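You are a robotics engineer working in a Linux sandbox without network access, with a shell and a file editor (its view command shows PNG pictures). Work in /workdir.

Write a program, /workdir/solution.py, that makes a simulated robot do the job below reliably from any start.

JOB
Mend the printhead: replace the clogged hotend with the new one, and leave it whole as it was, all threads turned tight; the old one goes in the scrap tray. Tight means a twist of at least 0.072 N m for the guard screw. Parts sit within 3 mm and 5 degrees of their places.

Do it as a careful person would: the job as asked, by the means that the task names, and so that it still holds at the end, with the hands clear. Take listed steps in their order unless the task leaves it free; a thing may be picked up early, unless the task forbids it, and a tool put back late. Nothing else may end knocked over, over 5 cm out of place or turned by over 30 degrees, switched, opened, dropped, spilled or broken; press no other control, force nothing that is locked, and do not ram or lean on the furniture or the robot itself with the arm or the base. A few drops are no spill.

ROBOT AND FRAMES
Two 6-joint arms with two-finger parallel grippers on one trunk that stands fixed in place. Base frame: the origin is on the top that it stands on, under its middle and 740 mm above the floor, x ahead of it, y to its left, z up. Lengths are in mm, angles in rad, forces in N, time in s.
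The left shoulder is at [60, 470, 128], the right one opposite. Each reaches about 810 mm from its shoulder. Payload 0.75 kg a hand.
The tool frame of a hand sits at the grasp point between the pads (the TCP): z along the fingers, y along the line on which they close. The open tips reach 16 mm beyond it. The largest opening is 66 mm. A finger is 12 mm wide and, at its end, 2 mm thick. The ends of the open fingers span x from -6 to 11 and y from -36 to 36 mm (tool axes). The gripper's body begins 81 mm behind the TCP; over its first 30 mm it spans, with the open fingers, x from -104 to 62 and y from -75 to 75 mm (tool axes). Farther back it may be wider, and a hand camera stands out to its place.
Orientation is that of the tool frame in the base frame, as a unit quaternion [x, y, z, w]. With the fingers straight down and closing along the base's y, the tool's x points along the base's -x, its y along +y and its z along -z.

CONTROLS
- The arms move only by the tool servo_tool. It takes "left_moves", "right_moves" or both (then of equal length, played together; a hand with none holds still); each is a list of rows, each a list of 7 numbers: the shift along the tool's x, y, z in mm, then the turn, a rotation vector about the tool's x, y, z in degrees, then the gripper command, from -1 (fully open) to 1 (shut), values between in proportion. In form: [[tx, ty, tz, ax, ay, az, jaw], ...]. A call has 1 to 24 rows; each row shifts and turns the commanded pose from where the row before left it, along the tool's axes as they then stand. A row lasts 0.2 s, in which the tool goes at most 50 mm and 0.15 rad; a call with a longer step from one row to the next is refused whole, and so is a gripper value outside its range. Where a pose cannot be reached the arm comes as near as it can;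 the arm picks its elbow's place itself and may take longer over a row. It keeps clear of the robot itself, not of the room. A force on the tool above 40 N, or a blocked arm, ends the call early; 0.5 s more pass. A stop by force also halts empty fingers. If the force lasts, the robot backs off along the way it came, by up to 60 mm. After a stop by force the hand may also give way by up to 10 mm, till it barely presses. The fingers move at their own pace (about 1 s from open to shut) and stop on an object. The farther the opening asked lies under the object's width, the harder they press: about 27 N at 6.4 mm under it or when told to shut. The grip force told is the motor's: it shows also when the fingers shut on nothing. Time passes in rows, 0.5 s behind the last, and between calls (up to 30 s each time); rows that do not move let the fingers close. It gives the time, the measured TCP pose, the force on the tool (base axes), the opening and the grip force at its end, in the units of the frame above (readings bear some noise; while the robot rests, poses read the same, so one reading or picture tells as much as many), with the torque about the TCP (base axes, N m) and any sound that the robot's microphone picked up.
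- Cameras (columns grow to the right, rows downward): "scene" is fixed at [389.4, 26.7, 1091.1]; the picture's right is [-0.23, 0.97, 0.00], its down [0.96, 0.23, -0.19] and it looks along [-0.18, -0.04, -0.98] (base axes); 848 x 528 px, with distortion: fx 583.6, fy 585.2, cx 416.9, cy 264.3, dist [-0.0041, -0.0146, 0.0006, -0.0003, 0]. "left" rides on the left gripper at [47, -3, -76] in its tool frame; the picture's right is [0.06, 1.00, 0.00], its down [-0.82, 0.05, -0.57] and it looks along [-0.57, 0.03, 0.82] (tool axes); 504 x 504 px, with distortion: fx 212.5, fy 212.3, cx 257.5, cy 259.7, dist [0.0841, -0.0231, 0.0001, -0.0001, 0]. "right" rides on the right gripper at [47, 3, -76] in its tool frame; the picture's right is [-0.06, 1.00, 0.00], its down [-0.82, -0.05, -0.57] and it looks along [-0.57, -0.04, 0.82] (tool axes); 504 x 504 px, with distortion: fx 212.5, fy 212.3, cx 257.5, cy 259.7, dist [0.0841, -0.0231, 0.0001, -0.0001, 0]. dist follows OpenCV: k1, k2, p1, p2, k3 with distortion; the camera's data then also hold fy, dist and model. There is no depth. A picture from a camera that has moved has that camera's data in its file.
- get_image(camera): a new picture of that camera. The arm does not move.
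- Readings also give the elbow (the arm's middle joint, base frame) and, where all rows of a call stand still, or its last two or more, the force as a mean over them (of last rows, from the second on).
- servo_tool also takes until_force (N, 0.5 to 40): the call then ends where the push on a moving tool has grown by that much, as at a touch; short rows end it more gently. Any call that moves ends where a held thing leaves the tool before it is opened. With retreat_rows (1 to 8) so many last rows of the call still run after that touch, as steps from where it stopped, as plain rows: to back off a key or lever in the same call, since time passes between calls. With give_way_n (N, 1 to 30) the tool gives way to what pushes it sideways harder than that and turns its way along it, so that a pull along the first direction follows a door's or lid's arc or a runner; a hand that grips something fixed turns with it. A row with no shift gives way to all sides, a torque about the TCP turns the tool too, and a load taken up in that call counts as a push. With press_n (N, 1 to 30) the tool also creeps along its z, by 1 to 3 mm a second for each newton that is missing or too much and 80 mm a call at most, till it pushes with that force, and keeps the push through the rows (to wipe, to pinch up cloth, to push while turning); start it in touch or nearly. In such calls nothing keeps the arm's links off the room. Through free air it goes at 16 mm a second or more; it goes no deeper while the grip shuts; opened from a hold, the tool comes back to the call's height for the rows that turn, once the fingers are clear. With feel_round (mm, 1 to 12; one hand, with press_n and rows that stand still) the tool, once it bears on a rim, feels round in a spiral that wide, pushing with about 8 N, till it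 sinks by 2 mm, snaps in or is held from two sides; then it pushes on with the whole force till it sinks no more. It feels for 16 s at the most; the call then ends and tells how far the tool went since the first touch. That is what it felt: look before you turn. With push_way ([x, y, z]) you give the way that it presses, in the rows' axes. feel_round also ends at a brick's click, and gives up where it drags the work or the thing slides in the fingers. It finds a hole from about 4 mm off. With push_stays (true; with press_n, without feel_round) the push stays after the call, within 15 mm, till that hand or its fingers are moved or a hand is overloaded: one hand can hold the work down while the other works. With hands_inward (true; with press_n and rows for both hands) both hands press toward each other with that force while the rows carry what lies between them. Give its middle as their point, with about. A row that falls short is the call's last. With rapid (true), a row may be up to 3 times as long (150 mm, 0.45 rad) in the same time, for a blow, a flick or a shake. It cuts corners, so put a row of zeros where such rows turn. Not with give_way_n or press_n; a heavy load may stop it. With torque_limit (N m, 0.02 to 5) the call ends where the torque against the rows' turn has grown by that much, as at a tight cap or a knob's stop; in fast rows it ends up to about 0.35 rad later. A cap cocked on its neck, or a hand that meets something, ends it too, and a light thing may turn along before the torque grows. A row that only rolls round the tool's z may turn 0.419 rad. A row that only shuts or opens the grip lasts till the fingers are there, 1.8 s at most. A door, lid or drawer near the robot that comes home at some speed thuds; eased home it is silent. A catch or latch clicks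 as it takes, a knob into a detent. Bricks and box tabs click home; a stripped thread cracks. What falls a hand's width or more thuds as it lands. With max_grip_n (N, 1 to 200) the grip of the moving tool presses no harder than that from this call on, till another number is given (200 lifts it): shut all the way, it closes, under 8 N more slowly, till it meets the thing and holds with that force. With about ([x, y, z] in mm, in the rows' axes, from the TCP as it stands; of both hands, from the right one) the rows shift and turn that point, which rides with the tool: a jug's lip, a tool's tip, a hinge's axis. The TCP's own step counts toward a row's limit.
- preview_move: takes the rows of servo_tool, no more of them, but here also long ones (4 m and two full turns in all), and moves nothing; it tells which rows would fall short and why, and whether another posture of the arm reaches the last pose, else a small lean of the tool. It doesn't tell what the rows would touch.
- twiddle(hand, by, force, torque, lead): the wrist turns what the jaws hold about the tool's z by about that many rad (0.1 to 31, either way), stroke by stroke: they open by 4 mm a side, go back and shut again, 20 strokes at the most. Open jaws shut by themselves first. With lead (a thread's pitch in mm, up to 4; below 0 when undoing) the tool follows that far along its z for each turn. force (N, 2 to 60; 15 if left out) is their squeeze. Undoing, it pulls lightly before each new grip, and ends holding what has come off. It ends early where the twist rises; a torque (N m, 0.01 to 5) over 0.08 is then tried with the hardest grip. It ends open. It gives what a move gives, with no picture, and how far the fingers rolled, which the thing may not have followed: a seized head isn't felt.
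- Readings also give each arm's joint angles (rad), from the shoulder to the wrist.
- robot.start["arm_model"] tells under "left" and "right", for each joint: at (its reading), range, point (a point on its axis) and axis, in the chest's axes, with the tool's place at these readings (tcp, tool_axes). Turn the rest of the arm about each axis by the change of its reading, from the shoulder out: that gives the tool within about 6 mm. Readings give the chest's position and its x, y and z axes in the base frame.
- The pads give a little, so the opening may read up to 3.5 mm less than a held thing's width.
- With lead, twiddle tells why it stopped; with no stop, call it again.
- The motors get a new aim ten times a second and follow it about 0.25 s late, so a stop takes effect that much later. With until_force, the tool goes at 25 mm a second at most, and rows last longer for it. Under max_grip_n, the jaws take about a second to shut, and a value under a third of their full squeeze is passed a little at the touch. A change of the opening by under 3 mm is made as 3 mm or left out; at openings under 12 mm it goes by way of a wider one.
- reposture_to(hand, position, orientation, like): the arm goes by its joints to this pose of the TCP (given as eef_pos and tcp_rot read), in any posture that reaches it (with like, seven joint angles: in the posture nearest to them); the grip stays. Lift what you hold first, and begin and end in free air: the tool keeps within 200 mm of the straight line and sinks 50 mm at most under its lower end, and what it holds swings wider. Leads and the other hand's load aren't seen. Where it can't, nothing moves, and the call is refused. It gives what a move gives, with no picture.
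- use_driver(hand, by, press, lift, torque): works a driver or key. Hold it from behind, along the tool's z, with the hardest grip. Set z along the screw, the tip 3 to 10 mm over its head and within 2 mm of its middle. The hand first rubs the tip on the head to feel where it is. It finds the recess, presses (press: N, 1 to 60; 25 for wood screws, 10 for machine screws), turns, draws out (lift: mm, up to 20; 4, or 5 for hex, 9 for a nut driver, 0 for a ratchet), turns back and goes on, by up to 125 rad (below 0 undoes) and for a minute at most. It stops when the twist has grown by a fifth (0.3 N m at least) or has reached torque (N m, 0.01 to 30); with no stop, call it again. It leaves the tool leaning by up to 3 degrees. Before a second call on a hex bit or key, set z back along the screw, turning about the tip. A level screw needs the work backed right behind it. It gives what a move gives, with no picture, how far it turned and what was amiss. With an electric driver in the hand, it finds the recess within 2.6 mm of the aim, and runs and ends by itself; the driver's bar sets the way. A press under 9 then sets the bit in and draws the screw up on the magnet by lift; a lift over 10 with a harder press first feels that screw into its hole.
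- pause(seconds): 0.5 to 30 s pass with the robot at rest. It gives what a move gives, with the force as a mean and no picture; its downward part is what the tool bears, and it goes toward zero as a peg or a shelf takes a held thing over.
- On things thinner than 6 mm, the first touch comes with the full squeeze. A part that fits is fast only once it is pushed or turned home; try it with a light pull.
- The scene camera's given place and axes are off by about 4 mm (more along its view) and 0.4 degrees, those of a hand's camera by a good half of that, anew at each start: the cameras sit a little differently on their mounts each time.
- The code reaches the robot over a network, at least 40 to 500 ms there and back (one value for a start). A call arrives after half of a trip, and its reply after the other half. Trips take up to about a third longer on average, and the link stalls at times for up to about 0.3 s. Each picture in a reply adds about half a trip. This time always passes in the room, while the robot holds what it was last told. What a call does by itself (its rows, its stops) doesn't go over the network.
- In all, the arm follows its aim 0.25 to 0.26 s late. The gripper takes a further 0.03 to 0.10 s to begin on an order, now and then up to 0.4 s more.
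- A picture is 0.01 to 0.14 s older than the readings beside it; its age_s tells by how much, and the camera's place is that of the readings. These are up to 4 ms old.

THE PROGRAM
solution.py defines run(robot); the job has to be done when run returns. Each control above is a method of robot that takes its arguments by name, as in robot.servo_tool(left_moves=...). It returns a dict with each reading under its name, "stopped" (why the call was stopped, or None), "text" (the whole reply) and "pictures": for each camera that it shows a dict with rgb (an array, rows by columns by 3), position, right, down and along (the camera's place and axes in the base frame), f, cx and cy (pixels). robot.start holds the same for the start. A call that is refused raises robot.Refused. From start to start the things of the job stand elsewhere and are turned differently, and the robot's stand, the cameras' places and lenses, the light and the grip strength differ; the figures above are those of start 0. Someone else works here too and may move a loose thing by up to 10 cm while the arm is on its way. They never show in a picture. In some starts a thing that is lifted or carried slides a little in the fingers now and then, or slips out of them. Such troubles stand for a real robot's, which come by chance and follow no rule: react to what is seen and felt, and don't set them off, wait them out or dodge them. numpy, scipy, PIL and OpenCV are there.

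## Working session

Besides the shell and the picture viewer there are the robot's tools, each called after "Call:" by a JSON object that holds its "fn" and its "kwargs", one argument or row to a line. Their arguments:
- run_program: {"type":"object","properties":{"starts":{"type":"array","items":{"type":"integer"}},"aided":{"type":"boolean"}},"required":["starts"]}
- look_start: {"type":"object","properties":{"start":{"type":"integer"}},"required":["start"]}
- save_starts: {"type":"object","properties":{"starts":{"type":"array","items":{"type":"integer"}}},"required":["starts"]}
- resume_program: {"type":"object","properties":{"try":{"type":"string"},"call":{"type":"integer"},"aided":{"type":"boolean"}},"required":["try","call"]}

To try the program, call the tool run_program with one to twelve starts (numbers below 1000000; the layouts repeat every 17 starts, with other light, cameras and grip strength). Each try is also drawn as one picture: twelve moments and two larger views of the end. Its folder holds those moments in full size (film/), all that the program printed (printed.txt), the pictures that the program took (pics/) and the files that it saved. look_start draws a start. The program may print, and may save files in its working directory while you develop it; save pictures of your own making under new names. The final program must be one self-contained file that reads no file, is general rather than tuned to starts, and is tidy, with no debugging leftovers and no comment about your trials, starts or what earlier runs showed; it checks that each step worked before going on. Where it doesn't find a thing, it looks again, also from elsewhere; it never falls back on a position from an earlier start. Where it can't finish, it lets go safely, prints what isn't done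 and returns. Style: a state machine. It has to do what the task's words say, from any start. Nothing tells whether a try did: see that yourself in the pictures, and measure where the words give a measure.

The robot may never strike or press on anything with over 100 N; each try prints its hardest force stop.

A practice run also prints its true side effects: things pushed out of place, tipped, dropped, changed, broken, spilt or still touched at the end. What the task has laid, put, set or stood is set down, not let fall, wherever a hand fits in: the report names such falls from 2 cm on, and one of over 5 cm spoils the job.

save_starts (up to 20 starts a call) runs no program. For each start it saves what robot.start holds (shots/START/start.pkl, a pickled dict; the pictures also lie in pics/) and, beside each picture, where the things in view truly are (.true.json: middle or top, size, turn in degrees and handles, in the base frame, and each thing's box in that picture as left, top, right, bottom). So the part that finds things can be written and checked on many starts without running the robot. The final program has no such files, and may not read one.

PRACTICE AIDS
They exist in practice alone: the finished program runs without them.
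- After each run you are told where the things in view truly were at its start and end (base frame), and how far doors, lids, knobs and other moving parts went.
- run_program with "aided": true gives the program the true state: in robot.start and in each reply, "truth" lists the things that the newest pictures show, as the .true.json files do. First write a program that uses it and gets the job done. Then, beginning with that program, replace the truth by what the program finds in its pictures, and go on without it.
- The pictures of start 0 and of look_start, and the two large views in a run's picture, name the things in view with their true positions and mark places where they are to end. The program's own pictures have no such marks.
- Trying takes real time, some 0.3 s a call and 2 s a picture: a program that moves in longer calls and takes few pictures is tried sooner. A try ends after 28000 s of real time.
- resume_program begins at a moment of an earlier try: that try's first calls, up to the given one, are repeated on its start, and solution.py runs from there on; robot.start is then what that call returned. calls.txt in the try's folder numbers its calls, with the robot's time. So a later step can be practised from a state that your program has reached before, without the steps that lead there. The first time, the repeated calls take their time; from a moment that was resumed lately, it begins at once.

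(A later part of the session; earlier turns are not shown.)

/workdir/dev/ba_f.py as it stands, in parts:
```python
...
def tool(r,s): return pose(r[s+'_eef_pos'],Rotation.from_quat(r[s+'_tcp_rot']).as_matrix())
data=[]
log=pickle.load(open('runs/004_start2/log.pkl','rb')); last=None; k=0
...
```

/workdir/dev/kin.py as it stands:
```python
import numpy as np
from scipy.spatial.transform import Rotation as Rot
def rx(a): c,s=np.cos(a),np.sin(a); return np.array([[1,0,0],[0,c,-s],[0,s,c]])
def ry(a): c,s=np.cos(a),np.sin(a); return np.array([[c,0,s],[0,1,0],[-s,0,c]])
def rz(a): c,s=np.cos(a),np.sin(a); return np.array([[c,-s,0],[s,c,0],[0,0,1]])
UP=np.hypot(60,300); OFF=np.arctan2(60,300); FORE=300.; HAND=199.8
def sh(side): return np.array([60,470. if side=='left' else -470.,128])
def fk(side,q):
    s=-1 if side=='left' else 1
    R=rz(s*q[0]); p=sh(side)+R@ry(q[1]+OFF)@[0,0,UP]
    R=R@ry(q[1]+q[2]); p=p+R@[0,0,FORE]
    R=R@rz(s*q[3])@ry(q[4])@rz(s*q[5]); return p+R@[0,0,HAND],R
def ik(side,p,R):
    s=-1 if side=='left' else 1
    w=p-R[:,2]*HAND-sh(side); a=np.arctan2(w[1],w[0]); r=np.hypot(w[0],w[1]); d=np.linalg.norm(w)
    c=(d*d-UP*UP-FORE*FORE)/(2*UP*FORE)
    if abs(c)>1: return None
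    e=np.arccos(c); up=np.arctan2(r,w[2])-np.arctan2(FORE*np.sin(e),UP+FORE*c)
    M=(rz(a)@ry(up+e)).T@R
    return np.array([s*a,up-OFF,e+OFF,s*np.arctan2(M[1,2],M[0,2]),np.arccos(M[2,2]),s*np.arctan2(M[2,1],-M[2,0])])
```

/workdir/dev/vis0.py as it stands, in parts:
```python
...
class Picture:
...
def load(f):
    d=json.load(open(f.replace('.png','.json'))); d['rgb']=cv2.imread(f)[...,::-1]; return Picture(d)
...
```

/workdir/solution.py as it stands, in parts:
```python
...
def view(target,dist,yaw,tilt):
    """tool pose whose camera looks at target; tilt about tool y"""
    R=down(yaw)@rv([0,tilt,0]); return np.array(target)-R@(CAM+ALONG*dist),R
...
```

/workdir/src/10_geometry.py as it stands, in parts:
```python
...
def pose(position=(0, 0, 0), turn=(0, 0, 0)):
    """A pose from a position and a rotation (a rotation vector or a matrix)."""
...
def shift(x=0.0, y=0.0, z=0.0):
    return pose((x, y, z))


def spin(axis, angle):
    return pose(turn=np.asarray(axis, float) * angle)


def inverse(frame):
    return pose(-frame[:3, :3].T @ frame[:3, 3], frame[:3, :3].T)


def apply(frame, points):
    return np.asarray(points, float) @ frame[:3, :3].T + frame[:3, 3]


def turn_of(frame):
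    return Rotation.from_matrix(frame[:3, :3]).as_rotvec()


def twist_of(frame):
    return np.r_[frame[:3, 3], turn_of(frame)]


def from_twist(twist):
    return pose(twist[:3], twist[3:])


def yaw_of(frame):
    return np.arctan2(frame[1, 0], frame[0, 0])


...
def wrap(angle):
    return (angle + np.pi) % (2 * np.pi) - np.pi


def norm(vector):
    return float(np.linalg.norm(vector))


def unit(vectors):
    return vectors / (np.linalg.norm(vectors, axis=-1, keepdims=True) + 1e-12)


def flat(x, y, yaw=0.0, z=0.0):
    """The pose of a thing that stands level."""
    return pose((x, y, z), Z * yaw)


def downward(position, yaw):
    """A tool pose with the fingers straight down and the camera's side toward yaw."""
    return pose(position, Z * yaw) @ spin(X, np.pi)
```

View /tmp/a.png

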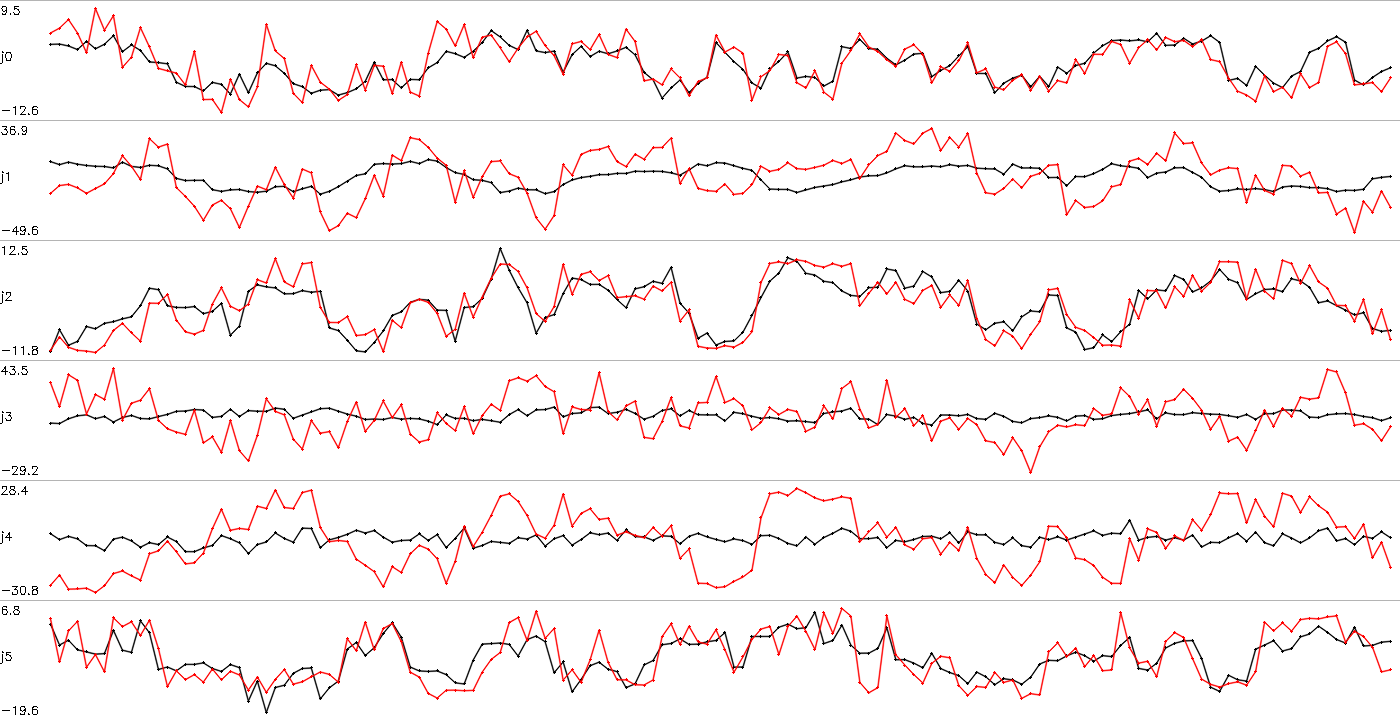

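```bash
cd /workdir; cat > /tmp/t.py <<'E'
import sys; sys.path.insert(0,'dev')
exec(open('/workdir/dev/vis0.py').read())
from kin import *
np.set_printoptions(suppress=True,linewidth=200,precision=2)
for s in range(8):
    d=pickle.load(open(f'shots/{s}/start.pkl','rb'))
    for side in('left','right'):
        m=d['arm_model'][side]; q=np.delete(m['at'],2); T=pose(*fk(side,q)); T2=pose(d[side+'_eef_pos'],Rotation.from_quat(d[side+'_tcp_rot']).as_matrix())
        C=Picture(d['pictures'][side]).read; k=np.array([1,1,1,1e3,1e3,1e3])
        print(s,side,twist_of(inverse(T)@C)*k,twist_of(inverse(T)@T2)*k,np.array(m['tcp'])+[0,0,128]-T[:3,3],d['chest position'],m['point'][1])
last=None
for t,s,p,R,r in pickle.load(open('runs/004_start2/log.pkl','rb')):
    if t=='pic':
        T2=pose(last['left_eef_pos'],Rotation.from_quat(last['left_tcp_rot']).as_matrix()); T=pose(*fk('left',np.delete(last['left_joint angles'],2)))
        C=Picture(r['pictures']['left']).read; print(twist_of(inverse(T2)@C)*k,twist_of(inverse(T)@T2)*k)
    else: last=r
E
python3 /tmp/t.py
```

```text
0 left [  47.     -3.4   -75.26 -489.89 -461.58 1457.24] [ 0.42  0.1  -0.01  0.76 -0.78 -1.18] [-0.32  0.    0.12] [-0.0, 0.1, 127.9] [60.0, 470.0, 0.0]
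0 right [  47.2     3.66  -75.39 -468.44 -498.1  1573.51] [ 0.41  0.06 -0.22  0.62 -0.43  0.07] [-0.4  -0.13  0.03] [-0.0, 0.1, 127.9] [60.0, -470.0, 0.0]
1 left [  47.89   -2.25  -75.18 -490.71 -462.46 1460.95] [ 0.28  0.23 -0.17 -0.71  0.42  0.14] [-0.27  0.23  0.17] [-0.0, 0.0, 127.9] [60.0, 470.0, 0.0]
1 right [  47.26    1.06  -75.53 -469.34 -499.08 1577.22] [ 0.27 -0.31 -0.39  0.04 -0.76  2.02] [-0.16 -0.3   0.2 ] [-0.0, 0.0, 127.9] [60.0, -470.0, 0.0]
2 left [  47.55   -3.01  -75.21 -488.35 -463.27 1457.4 ] [ 0.16  0.32 -0.24 -0.13 -0.84 -2.01] [-0.16  0.31  0.25] [-0.1, 0.0, 127.9] [60.0, 470.0, 0.0]
2 right [  46.41    2.79  -75.6  -467.02 -500.62 1573.88] [ 0.26 -0.39 -0.2   0.36 -0.24  0.09] [-0.16 -0.39  0.11] [-0.1, 0.0, 127.9] [60.0, -470.0, 0.0]
3 left [  47.52   -2.2   -75.65 -489.47 -463.93 1459.56] [ 0.01  0.35 -0.2   0.8  -1.08 -1.08] [-0.11  0.35  0.41] [-0.1, -0.1, 128.0] [60.0, 470.0, 0.0]
3 right [  47.53    1.82  -75.5  -468.53 -500.61 1575.93] [ 0.25 -0.2  -0.14 -0.89 -0.31  1.25] [-0.25 -0.3   0.05] [-0.1, -0.1, 128.0] [60.0, -470.0, 0.0]
4 left [  46.91   -2.53  -75.28 -490.08 -461.63 1458.82] [ 0.16  0.07  0.    0.32 -0.07 -1.7 ] [-0.26  0.27 -0.1 ] [-0.0, 0.2, 128.0] [60.0, 470.0, 0.0]
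4 right [  48.      3.59  -75.3  -468.62 -498.26 1575.26] [ 0.38 -0.04 -0.06  0.83 -0.42  0.66] [-0.37 -0.04  0.06] [-0.0, 0.2, 128.0] [60.0, -470.0, 0.0]
5 left [  47.69   -2.13  -75.4  -492.59 -462.18 1458.16] [-0.01  0.29 -0.35 -0.14 -0.88  0.12] [-0.18  0.28  0.26] [-0.0, -0.2, 127.8] [60.0, 470.0, 0.0]
5 right [  47.58    1.4   -75.34 -471.13 -498.53 1574.58] [ 0.31 -0.23  0.05 -1.    0.24  2.73] [-0.31 -0.23  0.16] [-0.0, -0.2, 127.8] [60.0, -470.0, 0.0]
6 left [  46.81   -2.14  -75.36 -490.81 -461.66 1460.02] [ 0.18 -0.05 -0.25 -0.02  0.16  0.59] [-0.18  0.25  0.25] [-0.1, -0.1, 127.9] [60.0, 470.0, 0.0]
6 right [  48.33    3.03  -75.56 -469.52 -498.72 1576.15] [ 0.31 -0.33 -0.27  0.74 -1.85 -0.3 ] [-0.21 -0.33  0.18] [-0.1, -0.1, 127.9] [60.0, -470.0, 0.0]
7 left [  47.5    -2.93  -75.33 -490.49 -460.92 1458.36] [ 0.16  0.17 -0.54  0.52 -0.29  0.74] [-0.15  0.36  0.24] [0.0, -0.0, 128.0] [60.0, 470.0, 0.0]
7 right [  46.14    2.44  -75.58 -469.21 -497.61 1574.55] [ 0.34 -0.39 -0.13  1.2  -1.36  0.13] [-0.23 -0.29  0.24] [0.0, -0.0, 128.0] [60.0, -470.0, 0.0]
[  46.98   -3.48  -75.25 -489.73 -461.76 1457.57] [-0.24  0.9   0.36 -0.46  0.1  -1.93]
[  47.12   -3.26  -75.09 -487.14 -465.04 1459.89] [-0.18  0.28 -0.13 -0.1   0.28 -2.58]
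[  47.29   -3.48  -75.36 -487.35 -462.97 1457.22] [ 0.27  0.75 -0.03 -1.31  0.21 -0.85]
[  46.93   -3.26  -75.18 -490.37 -464.51 1458.5 ] [ 0.07 -0.19 -0.59  1.61 -2.61  0.11]
[  46.42   -3.34  -75.26 -490.94 -463.9  1459.24] [ 0.52 -0.04  0.33  1.33  0.06 -2.35]
[  46.44   -2.8   -75.16 -493.22 -463.59 1457.77] [ 0.33 -0.34 -0.01  1.06 -0.32 -0.8 ]
[  46.5    -2.81  -75.36 -491.46 -465.04 1457.76] [ 0.45  0.13 -0.27 -1.93 -0.03 -0.93]
[  46.49   -2.74  -75.12 -494.01 -462.63 1457.  ] [ 0.15 -0.54 -0.01 -0.11  0.85  0.64]
[  46.92   -2.37  -74.93 -492.88 -459.49 1458.26] [ 0.05 -0.63 -0.8  -0.58 -0.02  0.63]
[  47.17   -2.4   -75.22 -493.89 -458.28 1459.92] [-0.34 -0.45 -0.65  1.26 -1.33  0.08]
[  46.6    -2.34  -75.33 -491.18 -459.32 1458.53] [-0.35 -0.3  -0.54 -1.13 -1.86 -0.56]
[  47.21   -3.26  -75.16 -488.17 -463.1  1459.29] [ 0.05  0.13  0.04  0.46 -1.   -0.74]
[  47.01   -3.01  -75.37 -487.09 -462.93 1458.11] [ 0.6   0.04  0.04 -0.37 -0.87 -0.26]
[  46.96   -3.06  -75.36 -486.82 -462.21 1458.3 ] [ 0.38 -0.23 -0.07  0.02 -1.69 -0.25]
[  47.06   -3.06  -75.47 -487.41 -463.05 1459.65] [ 0.29  0.09  0.02  0.83 -0.2  -3.16]
[  47.16   -2.96  -75.37 -487.27 -464.72 1458.93] [ 0.51 -0.15  0.02  0.02  0.39 -1.16]
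[  47.11   -3.11  -75.26 -487.29 -463.78 1459.01] [ 0.73  0.18  0.39 -1.21  0.75 -1.16]
[  47.25   -3.21  -75.35 -489.68 -462.39 1458.91] [ 0.27 -0.11  0.01  1.85 -0.46  0.09]
[  47.26   -3.26  -75.09 -486.31 -462.19 1458.17] [ 0.22  0.08 -0.2  -1.24 -1.56 -0.13]
[  47.24   -3.04  -75.14 -487.48 -465.18 1457.88] [-0.02  0.52 -0.9  -1.27  0.03 -1.88]
[  47.01   -3.11  -75.23 -486.78 -463.54 1458.44] [-0.05  0.45 -0.43 -0.52 -1.72 -2.57]
[  47.09   -3.19  -75.3  -487.56 -463.58 1458.54] [ 0.71  0.34 -0.35 -0.49  0.33 -0.  ]
```

```bash
cd /workdir
cat > src/20_vision.py <<'E'


# --------------------------------------------------------------------------- pictures and outlines
# A colour is a weighting of log(r, g, b) that is higher on a thing than around it, so that
# neither the light's strength nor its cast matters.

TEAL = (-1.0, 0.5, 0.5)
YELLOW = (0.3, 0.7, -1.0)
GREEN = (-0.6, 1.0, -0.4)
RED = (1.0, -0.7, -0.3)
BLUE = (-0.7, -0.3, 1.0)
ORANGE = (1.0, -0.4, -0.6)
PALE = (-0.7, 0.0, 1.0)
DARK = (-0.33, -0.33, -0.33)
BRIGHT = (0.33, 0.33, 0.33)


def sample(image, pixels):
    """The image's values at sub-pixel places."""
    shape = pixels.shape[:-1]
    grid = pixels.reshape(shape[0], -1, 2).astype(np.float32)
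    values = cv2.remap(image, grid[..., 0], grid[..., 1], cv2.INTER_LINEAR, borderMode=cv2.BORDER_REPLICATE)
    return values.reshape(shape + image.shape[2:])


class Picture:
    """A picture with its lens, the camera's pose as best known, and the part that fingers hide."""

    def __init__(self, data):
        self.rgb = np.asarray(data["rgb"], np.float32)[..., :3]
        self.log = np.log(cv2.GaussianBlur(self.rgb, (0, 0), 0.8) + 8)
        axes = np.column_stack([data["right"], data["down"], data["along"]])
        self.camera = pose(data["position"], Rotation.from_matrix(axes).as_matrix())
        self.focal = np.array([data["f"], data.get("fy", data["f"])], float)
        self.centre = np.array([data["cx"], data["cy"]], float)
        self.dist = np.array(data.get("dist", np.zeros(5)), float)
        self.clear = np.zeros(self.rgb.shape[:2], np.float32)
        self.clear[3:-3, 3:-3] = 1

    def project(self, points):
        """Pixels of points given in the camera's frame."""
        plane = points[..., :2] / np.maximum(points[..., 2:], 1e-3)
        x, y = plane[..., 0], plane[..., 1]
        r2 = np.minimum(x * x + y * y, 3.2)
        k1, k2, p1, p2, k3 = self.dist
        gain = 1 + r2 * (k1 + r2 * (k2 + r2 * k3))
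        bent = [x * gain + 2 * p1 * x * y + p2 * (r2 + 2 * x * x), y * gain + p1 * (r2 + 2 * y * y) + 2 * p2 * x * y]
        return np.clip(np.stack(bent, -1) * self.focal + self.centre, -5000, 5000)

    def pixels(self, points):
        """Pixels of points given in the base frame."""
        return self.project(apply(inverse(self.camera), points))

    def rays(self, pixels):
        """Unit rays, in the base frame, through pixels."""
        lens = np.array([[self.focal[0], 0, self.centre[0]], [0, self.focal[1], self.centre[1]], [0, 0, 1]])
        plane = cv2.undistortPoints(np.asarray(pixels, float).reshape(-1, 1, 2), lens, self.dist).reshape(-1, 2)
        return unit(np.c_[plane, np.ones(len(plane))]) @ self.camera[:3, :3].T

    def on_level(self, pixels, height):
        """Where the rays through pixels meet a level plane."""
        rays = self.rays(pixels)
        return self.camera[:3, 3] + rays * ((height - self.camera[2, 3]) / np.minimum(rays[:, 2:], -0.02))

    def shows(self, points):
        """Which points of the base frame lie in the picture, clear of the fingers."""
        return sample(self.clear, self.pixels(points)) > 0.99


def rectangle(x0, x1, y0, y1, step=5.0, margin=3.0):
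    """Points round a rectangle, with their outward directions."""
    xs = np.linspace(x0 + margin, x1 - margin, max(2, int((x1 - x0 - 2 * margin) / step) + 1))
    ys = np.linspace(y0 + margin, y1 - margin, max(2, int((y1 - y0 - 2 * margin) / step) + 1))
    return np.array([(x1, y, 1, 0) for y in ys] + [(x0, y, -1, 0) for y in ys]
                    + [(x, y1, 0, 1) for x in xs] + [(x, y0, 0, -1) for x in xs], float)


def circle(x, y, radius, count=12):
    angles = (np.arange(count) + 0.5) * 2 * np.pi / count
    out = np.c_[np.cos(angles), np.sin(angles)]
    return np.c_[out * radius + (x, y), out]


def hole(ring):
    return ring * (1, 1, -1, -1)


def edges(points, outward, along, colour):
    """Rows of edge samples: point, direction off the thing, direction along the edge, colour."""
    return np.hstack([np.broadcast_to(part, np.shape(points)) for part in (points, outward, along, colour)])


def outline(ring, low, high, eye, colour):
    """The outline of an upright prism as seen from eye; a foot or top given as None is left out."""
    facing = ((eye[:2] - ring[:, :2]) * ring[:, 2:]).sum(1) > 0
    height = np.where(facing, np.nan if low is None else low, np.nan if high is None else high)
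    ring, height = ring[~np.isnan(height)], height[~np.isnan(height)]
    outward = np.c_[ring[:, 2:], np.zeros(len(ring))]
    return edges(np.c_[ring[:, :2], height], outward, np.cross(outward, Z), colour)


class Shape:
    """A thing's look: edges(eye) gives its edge samples, boxes (x0, x1, y0, y1, z0, z1) what it hides."""

    def __init__(self, edges_from, boxes=()):
        self.edges = edges_from
        self.boxes = np.array(boxes, float).reshape(-1, 3, 2)

    def hides(self, points, eye):
        if not len(self.boxes):
            return np.zeros(len(points), bool)
        way = eye - points
        way[np.abs(way) < 1e-6] = 1e-6
        cuts = (self.boxes[:, None] - points[None, :, :, None]) / way[None, :, :, None]
        enter, leave = cuts.min(3).max(2), cuts.max(3).min(2)
        return ((enter < leave) & (leave > 0.03) & (enter < 1)).any(0)


def visible_edges(picture, placed):
    """For (shape, pose in the camera's frame) pairs: the edge samples of each that the picture can show."""
    eyes = [inverse(frame)[:3, 3] for _, frame in placed]
    found = []
    for (shape, frame), eye in zip(placed, eyes):
        rows = np.vstack(shape.edges(eye))
        if len(rows):
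            points = apply(frame, rows[:, :3])
            shown = (sample(picture.clear, picture.project(points)) > 0.99) & (points[:, 2] > 10)
            for (other, other_frame), other_eye in zip(placed, eyes):
                if other is not shape:
                    shown &= ~other.hides(apply(inverse(other_frame), points), other_eye)
            rows = rows[shown]
        found.append(rows)
    return found


def find_steps(picture, frame, rows, reach):
    """Looks across each edge sample for its step of colour: gives places, normals and which were found."""
    spot = picture.project(apply(frame, rows[:, :3]))
    along = unit(picture.project(apply(frame, rows[:, :3] + 0.1 * rows[:, 6:9])) - spot)
    outward = picture.project(apply(frame, rows[:, :3] + 0.1 * rows[:, 3:6])) - spot
    normal = along[:, ::-1] * (-1, 1)
    normal *= np.where((normal * outward).sum(1, keepdims=True) < 0, -1, 1)
    offsets = np.arange(-reach - 2, reach + 2.01, 0.5)
    across = spot[:, None] + normal[:, None] * offsets[:, None]
    profile = sum(sample(picture.rgb, across + along[:, None] * k) for k in (-1, 0, 1)) / 3
    feature = (np.log(profile + 8) * rows[:, None, 9:]).sum(2)
    steps = feature[:, 1:-7] - feature[:, 7:-1]
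    every = np.arange(len(rows))
    best = (np.minimum(steps, 0.35) + 0.2 * steps - 0.06 * (offsets[4:-4] / reach) ** 2).argmax(1)
    found = steps[every, best] > 0.12
    best += 4
    blend = (profile * unit(profile[every, best - 3] - profile[every, best + 3])[:, None]).sum(2)
    slope = blend[:, :-2] - blend[:, 2:]
    near = np.clip(best[:, None] - 1 + np.arange(-2, 3), 1, slope.shape[1] - 2)
    peak = near[every, slope[every[:, None], near].argmax(1)]
    before, at, after = (slope[every, peak + k] for k in (-1, 0, 1))
    offset = offsets[peak + 1] + 0.5 * np.clip(0.5 * (before - after) / np.minimum(before - 2 * at + after, -1e-3), -1, 1)
    return spot + normal * offset[:, None], normal, found


class Fit:
    """Fits the unknowns of a scene to a picture's edges.

    scene(x) lists (shape, pose in the camera's frame); x is expected within sigma of zero.
    Afterwards hits and shown count, for each shape, the edge samples that match and that are in view.
    """

    def __init__(self, picture, scene, sigma, reaches=(5, 3, 2, 1.5), start=None):
        self.sigma = np.asarray(sigma, float)
        self.x = np.zeros(len(sigma)) if start is None else np.array(start, float)
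        for reach in reaches:
            self.refine(picture, scene, reach)
        self.share = self.hits / np.maximum(self.shown, 1)
        self.spread = np.sqrt(np.diag(self.covariance))

    def refine(self, picture, scene, reach):
        placed = scene(self.x)
        groups = visible_edges(picture, placed)
        self.shown = np.array([len(rows) for rows in groups])
        self.hits = np.zeros(len(groups), int)
        self.covariance = np.diag(self.sigma ** 2)
        matches = []
        for index, rows in enumerate(groups):
            if len(rows):
                spot, normal, found = find_steps(picture, placed[index][1], rows, reach)
                if found.any():
                    matches.append((index, rows[found, :3], spot[found], normal[found]))
        if not matches:
            return

        def misses(x):
            frames = scene(x)
            return np.concatenate([((picture.project(apply(frames[index][1], points)) - spot) * normal).sum(1)
                                   for index, points, spot, normal in matches])

        miss = misses(self.x)
        nudges = np.diag(self.sigma * 1e-3)
        slopes = np.column_stack([misses(self.x + nudge) - miss for nudge in nudges]) * 1e3
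        change, left = np.zeros(len(self.x)), miss
        for scale in np.geomspace(reach, max(0.35, reach / 6), 8):
            weight = 1 / (1 + (left / scale) ** 2) ** 2 / 0.6 ** 2
            information = slopes.T @ (slopes * weight[:, None]) + np.eye(len(self.x))
            change = -np.linalg.solve(information, slopes.T @ (weight * miss) + self.x / self.sigma)
            left = miss + slopes @ change
        self.x = self.x + change * self.sigma
        self.covariance = np.linalg.inv(information) * np.outer(self.sigma, self.sigma)
        owner = np.concatenate([np.full(len(points), index) for index, points, _, _ in matches])
        self.hits = np.bincount(owner[np.abs(left) < 0.8], minlength=len(groups))


def contrast(picture, shape, frames, width):
    """How well the shape's colours stand out at each of some like poses (given in the camera's frame)."""
    frames = np.asarray(frames)
    rows = np.vstack(shape.edges(inverse(frames[len(frames) // 2])[:3, 3]))
    rows = rows[::1 + len(rows) // 120]
    turns, places = frames[:, :3, :3].transpose(0, 2, 1), frames[:, None, :3, 3]
    inner = picture.project((rows[:, :3] - width * rows[:, 3:6]) @ turns + places)
    outer = picture.project((rows[:, :3] + width * rows[:, 3:6]) @ turns + places)
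    step = ((sample(picture.log, inner) - sample(picture.log, outer)) * rows[:, 9:]).sum(2)
    return (np.clip(step, -0.15, 0.4) * sample(picture.clear, inner) * sample(picture.clear, outer)).mean(1)


def grid(*axes):
    return np.stack(np.meshgrid(*axes, indexing="ij"), -1).reshape(-1, len(axes))
E
cat > src/30_shapes.py <<'E'


# --------------------------------------------------------------------------- what the things look like
# The printhead's frame lies on the table under the carriage's middle, x from the nozzle to the motor.
# Each part is described where it sits in that frame.

POST_X, POST_Y, POST_TOP = -7.0, 30.0, 54.0
GUARD_TOP = 57.0
TIP = 16.0


def nest_edges(eye):
    return [outline(rectangle(-71.5, 71.5, -47.5, 47.5, 6), 5.7, 12.5, eye, TEAL),
            outline(hole(rectangle(-67.2, 67.2, -43, 43, 8)), None, 12.5, eye, TEAL),
            outline(rectangle(-80, 80, -65.9, 65.9, 10), 0, 3.7, eye, PALE)]


def carriage_edges(eye):
    return [outline(circle(41.1, 0, 7.85, 16), 40.9, 40.9, eye, DARK)]


def guard_edges(eye):
    return [outline(rectangle(-52, 0, -38, 38, 3.5, 7), 52.8, GUARD_TOP, eye, YELLOW)]


def finger_lines(opening):
    """For each finger, in the tool's frame: the corners of its outline as the hand's camera sees it."""
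    corners = np.array([(12.37, 13.45, -10), (7.57, 0.69, TIP), (7.57, 0, TIP), (-2.55, -0.05, TIP), (-11.88, 2.52, -10)])
    return [(corners + (0, opening / 2, 0)) * (1, side, 1) for side in (1, -1)]


def finger_shape(opening):
    rows = []
    for corners, side in zip(finger_lines(opening), (1, -1)):
        for first, outward, shares in ((0, X, np.linspace(0, 0.9, 14)), (2, -Y * side, np.linspace(0.2, 0.8, 8)),
                                       (3, -Y * side, np.linspace(0.1, 1.3, 14))):
            way = corners[first + 1] - corners[first]
            rows.append(edges(corners[first] + shares[:, None] * way, outward, unit(way), DARK))
    return Shape(lambda eye: rows)


def blank_fingers(picture, mount, opening):
    """Marks what the fingers and the gripper hide in a hand camera's picture."""
    hidden = np.zeros(picture.clear.shape, np.uint8)
    for corners, side in zip(finger_lines(opening), (1, -1)):
        back, far = corners[1] + 2.6 * (corners[0] - corners[1]), corners[3] + 3 * (corners[4] - corners[3])
        knuckle = np.array([(29, opening / 2 + 4, -45), (29, 95, -45), (-25, 95, -62), (-25, opening / 2 + 4, -62)])
        for polygon in ([back, corners[1], corners[3], far, far + (0, side * 90, 0)], knuckle * (1, side, 1)):
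            dense = np.vstack([np.linspace(a, b, 12) for a, b in zip(polygon, np.roll(polygon, -1, 0))])
            cv2.fillPoly(hidden, [np.round(picture.project(apply(inverse(mount), dense))).astype(np.int32)], 1)
    hidden[int(0.93 * len(hidden)):] = 1
    picture.clear[cv2.dilate(hidden, np.ones((7, 7), np.uint8)) > 0] = 0


NEST = Shape(nest_edges)
CARRIAGE = Shape(carriage_edges, [(19, 64, -23, 23, 12, 42), (0, 20, -20, 20, 12, 30), (32, 50, -28, -21, 12, 36),
                                  (-13, -1, 24, 36, 12, 54), (-13, -1, -36, -24, 12, 54)])
GUARD = Shape(guard_edges, [(-53, 1, -39, 39, 52, 57)])
STACK = Shape(guard_edges, [(-53, 1, -39, 39, 38, 57), (-66, 0, -22, 22, 12, 40), (-15, 1, -39, 39, 12, 40)])
E
cat > src/40_arm.py <<'E'


# --------------------------------------------------------------------------- the arms

UPPER_ARM, ELBOW_OFFSET, FOREARM, HAND = np.hypot(60, 300), np.arctan2(60, 300), 300.0, 199.8
FULL_OPENING = 66.0
JOINT_LAG = np.array([0.0035, 0.008, 0.006, 0.003, 0.001, 0.005])


def jaw_for(opening):
    return float(np.clip(1 - 2 * opening / FULL_OPENING, -1, 1))


def path_between(start, end, step, turn_step=0.11):
    """Evenly spaced poses along the straight way from start to end, end included."""
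    turn = turn_of(inverse(start) @ end)
    count = int(max(1, np.ceil(norm(end[:3, 3] - start[:3, 3]) / step), np.ceil(norm(turn) / turn_step)))
    return [pose(start[:3, 3] + (end[:3, 3] - start[:3, 3]) * share, (start @ pose(turn=turn * share))[:3, :3])
            for share in np.arange(1, count + 1) / count]


class Arm:
    """One arm: its kinematics, what its readings are off by, and moves to true poses."""

    def __init__(self, robot, side):
        self.robot, self.side = robot, side
        model = robot.start["arm_model"][side]
        self.shoulder = np.array(model["point"][1]) + robot.start["chest position"]
        self.sense = np.sign(model["axis"][0][2])
        self.limits = np.delete(model["range"], 2, 0)
        self.note(robot.start)
        self.command = self.read.copy()
        self.jaw = jaw_for(self.opening)
        self.mount = inverse(self.read) @ Picture(robot.start["pictures"][side]).camera
        self.errors = np.zeros(12)
        self.sightings = []
        self.slack = np.zeros(6)
        self.slack_pose = self.read
        self.lag = np.array([-JOINT_LAG, JOINT_LAG])

    # ---- kinematics

    def links(self, q):
        """The elbow's and the wrist's place and the tool's pose at joint angles q."""
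        base = spin(Z, self.sense * q[0])[:3, :3]
        elbow = self.shoulder + base @ [np.sin(q[1] + ELBOW_OFFSET), 0, np.cos(q[1] + ELBOW_OFFSET)] * UPPER_ARM
        forearm = base @ spin(Y, q[1] + q[2])[:3, :3]
        wrist = elbow + forearm[:, 2] * FOREARM
        turn = forearm @ (spin(Z, self.sense * q[3]) @ spin(Y, q[4]) @ spin(Z, self.sense * q[5]))[:3, :3]
        return elbow, wrist, pose(wrist + turn[:, 2] * HAND, turn)

    def forward(self, q):
        return self.links(q)[2]

    def joints(self, tool):
        """Joint angles for a tool pose, elbow up; stretched out toward it if it is too far."""
        wrist = tool[:3, 3] - tool[:3, 2] * HAND - self.shoulder
        heading = np.arctan2(wrist[1], wrist[0])
        bend = np.arccos(np.clip((wrist @ wrist - UPPER_ARM ** 2 - FOREARM ** 2) / (2 * UPPER_ARM * FOREARM), -1, 1))
        lean = np.arctan2(norm(wrist[:2]), wrist[2]) - np.arctan2(FOREARM * np.sin(bend), UPPER_ARM + FOREARM * np.cos(bend))
        rest = (spin(Z, heading) @ spin(Y, lean + bend))[:3, :3].T @ tool[:3, :3]
        return np.array([self.sense * heading, lean - ELBOW_OFFSET, bend + ELBOW_OFFSET,
                         self.sense * np.arctan2(rest[1, 2], rest[0, 2]), np.arccos(np.clip(rest[2, 2], -1, 1)),
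                         self.sense * np.arctan2(rest[2, 1], -rest[2, 0])])

    # ---- from readings to true poses and back

    def note(self, reply):
        self.reply = reply
        self.read = pose(reply[self.side + "_eef_pos"], Rotation.from_quat(reply[self.side + "_tcp_rot"]).as_matrix())
        self.opening = reply[self.side + "_opening"]
        self.force = np.array(reply.get(self.side + "_mean force", reply[self.side + "_contact_force"]))

    def modelled(self, read, errors):
        return from_twist(errors[6:]) @ self.forward(self.joints(read) + errors[:6])

    def true(self, read=None):
        """The true pose at a reading: joint and base errors, and near the last sighting what these left over."""
        read = self.read if read is None else read
        apart = twist_of(inverse(self.slack_pose) @ read)
        nearness = np.exp(-(norm(apart[:3]) / 120) ** 2 - (norm(apart[3:]) / 0.8) ** 2)
        return self.modelled(read, self.errors) @ from_twist(self.slack * nearness)

    def reading_for(self, target):
        read = target
        for _ in range(5):
            read = read @ inverse(self.true(read)) @ target
        return read

    def sighted(self, tool, covariance):
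        """Takes in that the tool was seen to be truly at this pose."""
        whiten = np.linalg.inv(np.linalg.cholesky(covariance + np.diag([0.6] * 3 + [0.003] * 3) ** 2))
        others = [s for s in self.sightings if norm(twist_of(inverse(s[0]) @ self.read) * (1, 1, 1, 100, 100, 100)) > 20]
        self.sightings = others[-24:] + [(self.read, tool, whiten)]
        sigma = np.r_[0.008, 0.012, 0.015, 0.05, 0.05, 0.05, 4, 4, 2, 0.003, 0.003, 0.003]

        def misses(errors):
            return np.concatenate([w @ twist_of(inverse(self.modelled(r, errors)) @ t) for r, t, w in self.sightings]
                                  + [errors / sigma])

        for _ in range(2 if len(self.sightings) < 3 else 1):
            miss = misses(self.errors)
            slopes = np.column_stack([misses(self.errors + nudge) - miss for nudge in np.diag(sigma * 1e-3)]) * 1e3
            self.errors = self.errors - np.linalg.lstsq(slopes, miss, rcond=None)[0] * sigma
        self.slack = twist_of(inverse(self.modelled(self.read, self.errors)) @ tool)
        self.slack_pose = self.read

    # ---- the hand's camera

    def picture(self, blank=True):
        picture = Picture(self.robot.get_image(camera=self.side)["pictures"][self.side])
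        picture.camera = self.true() @ self.mount
        if blank:
            blank_fingers(picture, self.mount, self.opening)
        return picture

    def calibrate_camera(self):
        """Finds where the camera truly sits on the hand from the outline of the fingers."""
        picture, fingers, given = self.picture(blank=False), finger_shape(self.opening), self.mount

        def mount(x):
            return shift(*x[:3]) @ given @ pose(turn=x[3:])

        steps = np.arange(-8, 8.1, 1)
        places = grid(steps, steps, steps)
        scores = contrast(picture, fingers, [inverse(given) @ shift(*-place) for place in places], 0.9)
        fit = Fit(picture, lambda x: [(fingers, inverse(mount(x)))], [3, 3, 3, 0.003, 0.003, 0.003], (3, 2, 1.5),
                  np.r_[places[scores.argmax()], 0, 0, 0])
        if fit.share[0] > 0.8:
            self.mount = mount(fit.x)
        return fit.share[0] > 0.8

    # ---- moving

    def send(self, commands, opening=None, **options):
        """Plays commanded poses, one a row. Tells whether all of them ran."""
        if opening is not None:
            self.jaw = jaw_for(opening)
        for first in range(0, len(commands), 24):
            rows = []
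            for command in commands[first:first + 24]:
                step = twist_of(inverse(self.command) @ command)
                rows.append([*map(float, step[:3]), *map(float, step[3:] / DEG), self.jaw])
                self.command = command
            self.note(self.robot.servo_tool(**{self.side + "_moves": rows}, **options))
            if self.reply["stopped"]:
                self.command = self.read.copy()
                return False
        return True

    def move(self, target, step=25.0, opening=None, **options):
        """Goes straight to a true pose, leading each joint by what it is known to lag."""
        now, goal = self.joints(self.read), self.joints(self.reading_for(target))
        lead = np.where(goal - now > 0.002, self.lag[1], np.where(goal - now < -0.002, self.lag[0], self.lag.mean(0)))
        end = self.forward(goal + lead)
        ran = self.send(path_between(self.command, end, step) + [end], opening, **options)
        if ran and not options:
            self.learn_lag(now)
        return ran

    def learn_lag(self, before):
        now = self.joints(self.read)
        gap = np.clip(wrap(self.joints(self.command) - now), -0.05, 0.05)
        for joint, moved in enumerate(now - before):
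            if abs(moved) > 0.002:
                way = int(moved > 0)
                change = gap[joint] - self.lag[way, joint]
                self.lag[way, joint] += 0.5 * change
                self.lag[1 - way, joint] += 0.2 * change

    def settle(self, target, within=0.4, tries=10, weights=(1, 1, 0.6)):
        """Creeps up on a true pose through the joints' friction. Gives the distance that is left."""
        wanted = self.reading_for(target)
        goal, urge = self.joints(wanted), np.zeros(6)
        for attempt in range(tries + 1):
            now = self.joints(self.read)
            miss = norm((wanted[:3, 3] - self.read[:3, 3]) * weights)
            wrist_off = np.abs(goal - now)[3:] > (0.008, 0.008, 0.008)
            if (miss < within and not wrist_off.any()) or attempt == tries:
                return miss
            aim = np.r_[now[:3], np.where(wrist_off, goal[3:], now[3:])]
            slopes = np.column_stack([(self.forward(aim + nudge) - self.forward(aim))[:3, 3] for nudge in np.eye(6)[:3] * 1e-4]) * 1e4
            aim[:3] += np.linalg.solve(slopes, wanted[:3, 3] - self.forward(aim)[:3, 3])
            way = np.sign(aim - now) * (np.abs(aim - now) > np.r_[0.6 * within / np.linalg.norm(slopes, axis=0), 0, 0, 0] + 1e-6)
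            urge = np.where(urge * way > 0, urge, 0)
            lead = np.where(way > 0, self.lag[1], np.where(way < 0, self.lag[0], self.lag.mean(0)))
            self.send(path_between(self.command, self.forward(aim + lead + urge), 20))
            stuck = (self.joints(self.read) - now) * way < 0.3 * np.abs(aim - now)
            urge = np.where(stuck, urge + way * 0.0015, 0)
            self.learn_lag(now)

    def grip(self, opening, **options):
        self.send([self.command] * 2, opening, **options)
        return self.opening
E
cat > dev/dbg.py <<'E'


# ---- development helpers
import pickle as _pk, os as _os
np.set_printoptions(suppress=True, linewidth=200, precision=2)
_K = np.array([1, 1, 1, 1 / DEG, 1 / DEG, 1 / DEG])
class Tap:
    """Logs every call to log.pkl (pictures only by number)."""
    def __init__(s, r): s._r = r; s.start = r.start; s.Refused = r.Refused; s.log = []; s.n = 0
    def __getattr__(s, k):
        f = getattr(s._r, k)
        def g(**kw):
            r = f(**kw); s.n += 1
            s.log.append((s.n, k, kw, {a: b for a, b in r.items() if a != 'pictures'})); return r
        return g
    def save(s): _pk.dump(s.log, open('log.pkl', 'wb'))
def say(a, tag, H=np.eye(4)):
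    T = inverse(H) @ a.true(); r = a.reply
    print(f'[{a.robot.n}] {tag}: t={r["clock"]:.0f} tip', apply(T, [0, 0, TIP]), 'z', T[:2, 2] / DEG, 'yaw %.1f' % (yaw_of(T) / DEG), 'F', a.force.round(1), 'Tz', r[a.side + '_ft_torque'][2], 'op', a.opening, r[a.side + '_gripper_force'], r['stopped'] or '', r.get('sound', ''))
def overlay(pic, placed, name, z=2):
    im = cv2.resize(pic.rgb.astype('uint8'), None, fx=z, fy=z, interpolation=cv2.INTER_CUBIC)
    for rows, (sh, T) in zip(visible_edges(pic, placed), placed):
        for p in pic.project(apply(T, rows[:, :3])): cv2.circle(im, tuple(int(v) for v in np.round((p * z + (z - 1) / 2) * 16)), 14, (255, 0, 255), -1, cv2.LINE_AA, 4)
    cv2.imwrite(name, im[..., ::-1])
E
cat > dev/e3.py <<'E'
def look(a,H,shapes,wide=False,name=None):
    pic=a.picture(); T0=a.true()
    def scene(x):
        C=inverse(T0@from_twist(x)@a.mount)@H; return [(s,C) for s in shapes]
    x0=None
    if wide:
        st=np.arange(-8,8.1,.8)*DEG; c=grid(st,st,np.arange(-6,7,3)*DEG)
        piv=a.mount[:3,3]; xs=[twist_of(shift(*piv)@pose(turn=v)@shift(*-piv)) for v in c]
        both=Shape(lambda e:nest_edges(e)+guard_edges(e))
        x0=xs[contrast(pic,both,[scene(x)[0][1] for x in xs],2.5).argmax()]
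    f=Fit(pic,scene,[10,10,10,.1,.1,.1] if wide else [1.5,1.5,1.5,.006,.006,.006],(8,6,4,3,2,1.5) if wide else (4,3,2,1.5),x0)
    print(f'[{a.robot.n}] look',f.x*_K,'+-',f.spread*_K,f.hits,f.shown)
    if name: overlay(pic,scene(f.x),name)
    a.sighted(T0@from_twist(f.x),f.covariance)
    return pic
def tip_at(H,p,yaw): return H@downward(np.array(p,float)+[0,0,TIP],yaw*DEG)
def go(a,T):
    R=a.reading_for(T); q0=a.joints(a.read); q1=a.joints(R)
    if abs(q1[5]-q0[5])>2: 
        a.move(a.true(a.forward((q0+q1)/2)))
    a.move(T)
def setup(robot,H,side='left'):
    a=Arm(robot,side)
    go(a,tip_at(H,(10,30,190),180)); m=a.mount; print(a.calibrate_camera(),a.mount[:3,3]-m[:3,3])
    S=[NEST,CARRIAGE,STACK]
    go(a,tip_at(H,(0,0,130),180)); look(a,H,S,True,'o1.png')
    go(a,tip_at(H,(0,0,110),90)); look(a,H,S,True)
    go(a,tip_at(H,(0,0,100),0)); look(a,H,S,True)
    print(a.errors)
    return a,S
def run(robot):
    robot=Tap(robot); H=flat(188,70)
    try:
        a,S=setup(robot,H)
        for z in (80,66,58):
            T=tip_at(H,(-7,30,z),90); go(a,T) if z>70 else a.move(T,opening=20); a.grip(20); n=robot.n; print('settle',a.settle(T),robot.n-n); say(a,'at',H); look(a,H,S,name=f'o{z}.png'); say(a,'seen',H)
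        n=robot.n; print('settle',a.settle(T),robot.n-n); look(a,H,S); say(a,'seen',H)
        a.grip(0); say(a,'grip',H); look(a,H,S,name='og.png')
        pickle_state=(a.errors,a.mount,a.lag,a.sightings); _pk.dump(pickle_state,open('state.pkl','wb'))
        for i in range(3):
            r=robot.twiddle(hand='left',by=-2*np.pi,force=30,lead=-0.8); a.note(r); a.command=a.read; print(r['text'] if i==0 else r['text'][:300]); say(a,'tw',H); look(a,H,S,name=f'ot{i}.png'); say(a,'seen',H)
    finally: robot.save()
E
cat > dev/mk.sh <<'E'
#!/bin/bash
cd /workdir; cat src/[1-4]*.py dev/dbg.py "$@" > solution.py; python3 -m py_compile solution.py
E
chmod +x dev/mk.sh; dev/mk.sh dev/e3.py
```

```text
(no output)
```

Call:
{"fn": "run_program", "kwargs": {
  "starts": [2],
  "aided": true
}}

```text
start 2: the program ran to its end; ended at 182 s after 46 calls; force stops 0; side effects: ph guard is still touched; picture: runs/005_start2/film.png
truly, at the start (base frame, mm): new hotend middle [41.0, -123.0, 11.0], turned -133.0 degrees; neck clamp middle [181.0, 70.0, 35.0], turned -90.0 degrees; fan duct middle [162.0, 70.0, 29.0], turned -90.0 degrees; small fan middle [159.0, 70.0, 49.0], turned -90.0 degrees; fan guard middle [162.0, 70.0, 53.0], turned -90.0 degrees; guard screw middle [181.0, 40.0, 54.0], turned -90.0 degrees; clogged hotend middle [156.0, 70.0, 23.0], turned -90.0 degrees; scrap tray top [68.0, -275.0, 4.0], turned -90.0 degrees; electric cross screwdriver middle [247.0, -191.0, 159.0], turned -111.0 degrees; cross screwdriver middle [276.0, -113.0, 101.0], turned -111.0 degrees; way bar (green end pushed in: it drives in; red: o middle [252.0, -193.0, 108.0], slid to -5.0 (shut -5.0, open 5.0); leaflet middle [482.0, 96.0, 133.0], turned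 -84.0 degrees; tool block middle [261.0, -151.0, 35.0], turned -111.0 degrees; printhead carriage middle [188.0, 70.0, 30.0], turned -90.0 degrees; scrap tray middle [68.0, -275.0, 13.0], turned -90.0 degrees
truly, at the end (base frame, mm): new hotend middle [41.0, -123.0, 11.0], turned -133.0 degrees; neck clamp middle [180.0, 70.0, 35.0], turned -90.0 degrees; fan duct middle [161.0, 70.0, 29.0], turned -90.0 degrees; small fan middle [158.0, 70.0, 49.0], turned -90.0 degrees; fan guard middle [161.0, 70.0, 54.0], turned -89.0 degrees; guard screw middle [181.0, 40.0, 54.0], turned -80.0 degrees; clogged hotend middle [156.0, 71.0, 23.0], turned -90.0 degrees; scrap tray top [68.0, -275.0, 4.0], turned -90.0 degrees; printhead carriage middle [188.0, 70.0, 30.0], turned -90.0 degrees; electric cross screwdriver middle [247.0, -191.0, 159.0], turned -111.0 degrees; cross screwdriver middle [276.0, -113.0, 101.0], turned -111.0 degrees; way bar (green end pushed in: it drives in; red: o middle [252.0, -193.0, 108.0], slid to -5.0 (shut -5.0, open 5.0); tool block middle [261.0, -151.0, 35.0], turned -111.0 degrees; leaflet middle [482.0, 96.0, 133.0], turned -84.0 degrees; scrap tray middle [68.0, -275.0, 13.0], turned -90.0 degrees
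truly, parts that move: way bar (green end pushed in: it drives in; red: o slides from -5 (shut) to 5 (open) mm: -5 at the start, -5 to -5 on the way, -5 at the end; electric cross screwdriver shaft turns from 0 (shut) to 360 (open) degrees: -0 at the start, -0 to -0 on the way, -0 at the end
7  0 24]
clock: 114.6
left_eef_pos: [178.2, 92.4, 74.0]
left_tcp_rot: [0.799, -0.601, -0.006, 0.03]
left_contact_force: [-1.6, 0.7, 0.2]
left_mean force: [-0.83, -0.01, 0.25]
left_ft_torque: [-0.05, -0.09, 0.07]
left_opening: 65.8
left_gripper_force: 0.1
left_joint angles: [1.237, 0.218, 0.0, 1.819, 0.066, 1.082, 3.058]
left_elbow: [100.0, 354.0, 407.8]
right_eef_pos: [316.8, -156.6, 275.2]
right_tcp_rot: [-0.004, 1.0, -0.009, -0.007]
right_contact_force: [0.5, -0.2, 0.2]
right_mean force: [-0.02, -0.19, -0.02]
right_ft_torque: [0.01, 0.02, 0.0]
right_opening: 66.0
right_gripper_force: 0.0
right_joint angles: [0.885, 0.195, 0.0, 1.161, 0.0, 1.81, 0.876]
right_elbow: [134.2, -379.9, 410.9]
chest position: [-0.1, 0.0, 127.9]
chest axes: [[1.0, 0.0, 0.0], [0.0, 1.0, 0.0], [0.0, 0.0, 1.0]]
fingers rolled: -3.002
strokes: 4
[41] tw: t=115 tip [-7.09 26.42 57.62] z [-2.08 -0.88] yaw -75.6 F [-0.8 -0.   0.2] Tz 0.07 op 65.8 0.1  
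[42] look [ 2.42 -0.79  0.21 -0.36 -0.41  0.3 ] +- [0.09 0.1  0.12 0.09 0.09 0.06] [32 16 46] [36 16 51]
[42] seen: t=115 tip [-5.86 24.35 57.4 ] z [-2.53 -0.57] yaw -76.0 F [-0.8 -0.   0.2] Tz 0.07 op 65.8 0.1  
clock: 179.6
left_eef_pos: [184.6, 90.1, 73.6]
left_tcp_rot: [0.805, -0.593, -0.013, 0.034]
left_contact_force: [0.5, 2.2, 2.4]
left_mean force: [0.06, 1.8, 1.72]
left_ft_torque: [-0.07, -0.09, -0.13]
left_opening: 0.0
left_gripper_force: 25.9
left_joint angles: [1.218, 0.234, 0.0, 1.798, 0.079, 1.0
[43] tw: t=180 tip [ 0.19 22.16 56.98] z [-3.46 -0.49] yaw -74.8 F [0.1 1.8 1.7] Tz -0.13 op 0.0 25.9 the grip shut on nothing 
[44] look [ 0.18  0.12  0.62  0.03 -0.03 -0.17] +- [0.09 0.12 0.16 0.11 0.1  0.06] [48 16 29] [54 16 36]
[44] seen: t=180 tip [ 0.09 21.96 56.36] z [-3.44 -0.45] yaw -74.7 F [0.1 1.8 1.7] Tz -0.13 op 0.0 25.9 the grip shut on nothing 
clock: 181.9
left_eef_pos: [184.5, 90.1, 73.6]
left_tcp_rot: [0.805, -0.593, -0.013, 0.034]
left_contact_force: [-0.2, 0.5, 2.3]
left_mean force: [0.33, 1.67, 1.91]
left_ft_torque: [-0.1, -0.02, -0.09]
left_opening: 0.0
left_gripper_force: 25.7
left_joint angles: [1.218, 0.234, 0.0, 1.798, 0.079, 1.
[45] tw: t=182 tip [-0.01 21.96 56.36] z [-3.44 -0.45] yaw -74.7 F [0.3 1.7 1.9] Tz -0.09 op 0.0 25.7 the jaws are shut, and hold nothing 
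[46] look [ 0.01 -0.05  0.03  0.02 -0.01 -0.02] +- [0.09 0.12 0.16 0.11 0.1  0.07] [48 16 29] [54 16 36]
[46] seen: t=182 tip [ 0.05 21.96 56.33] z [-3.42 -0.44] yaw -74.6 F [0.3 1.7 1.9] Tz -0.09 op 0.0 25.7 the jaws are shut, and hold nothing
```

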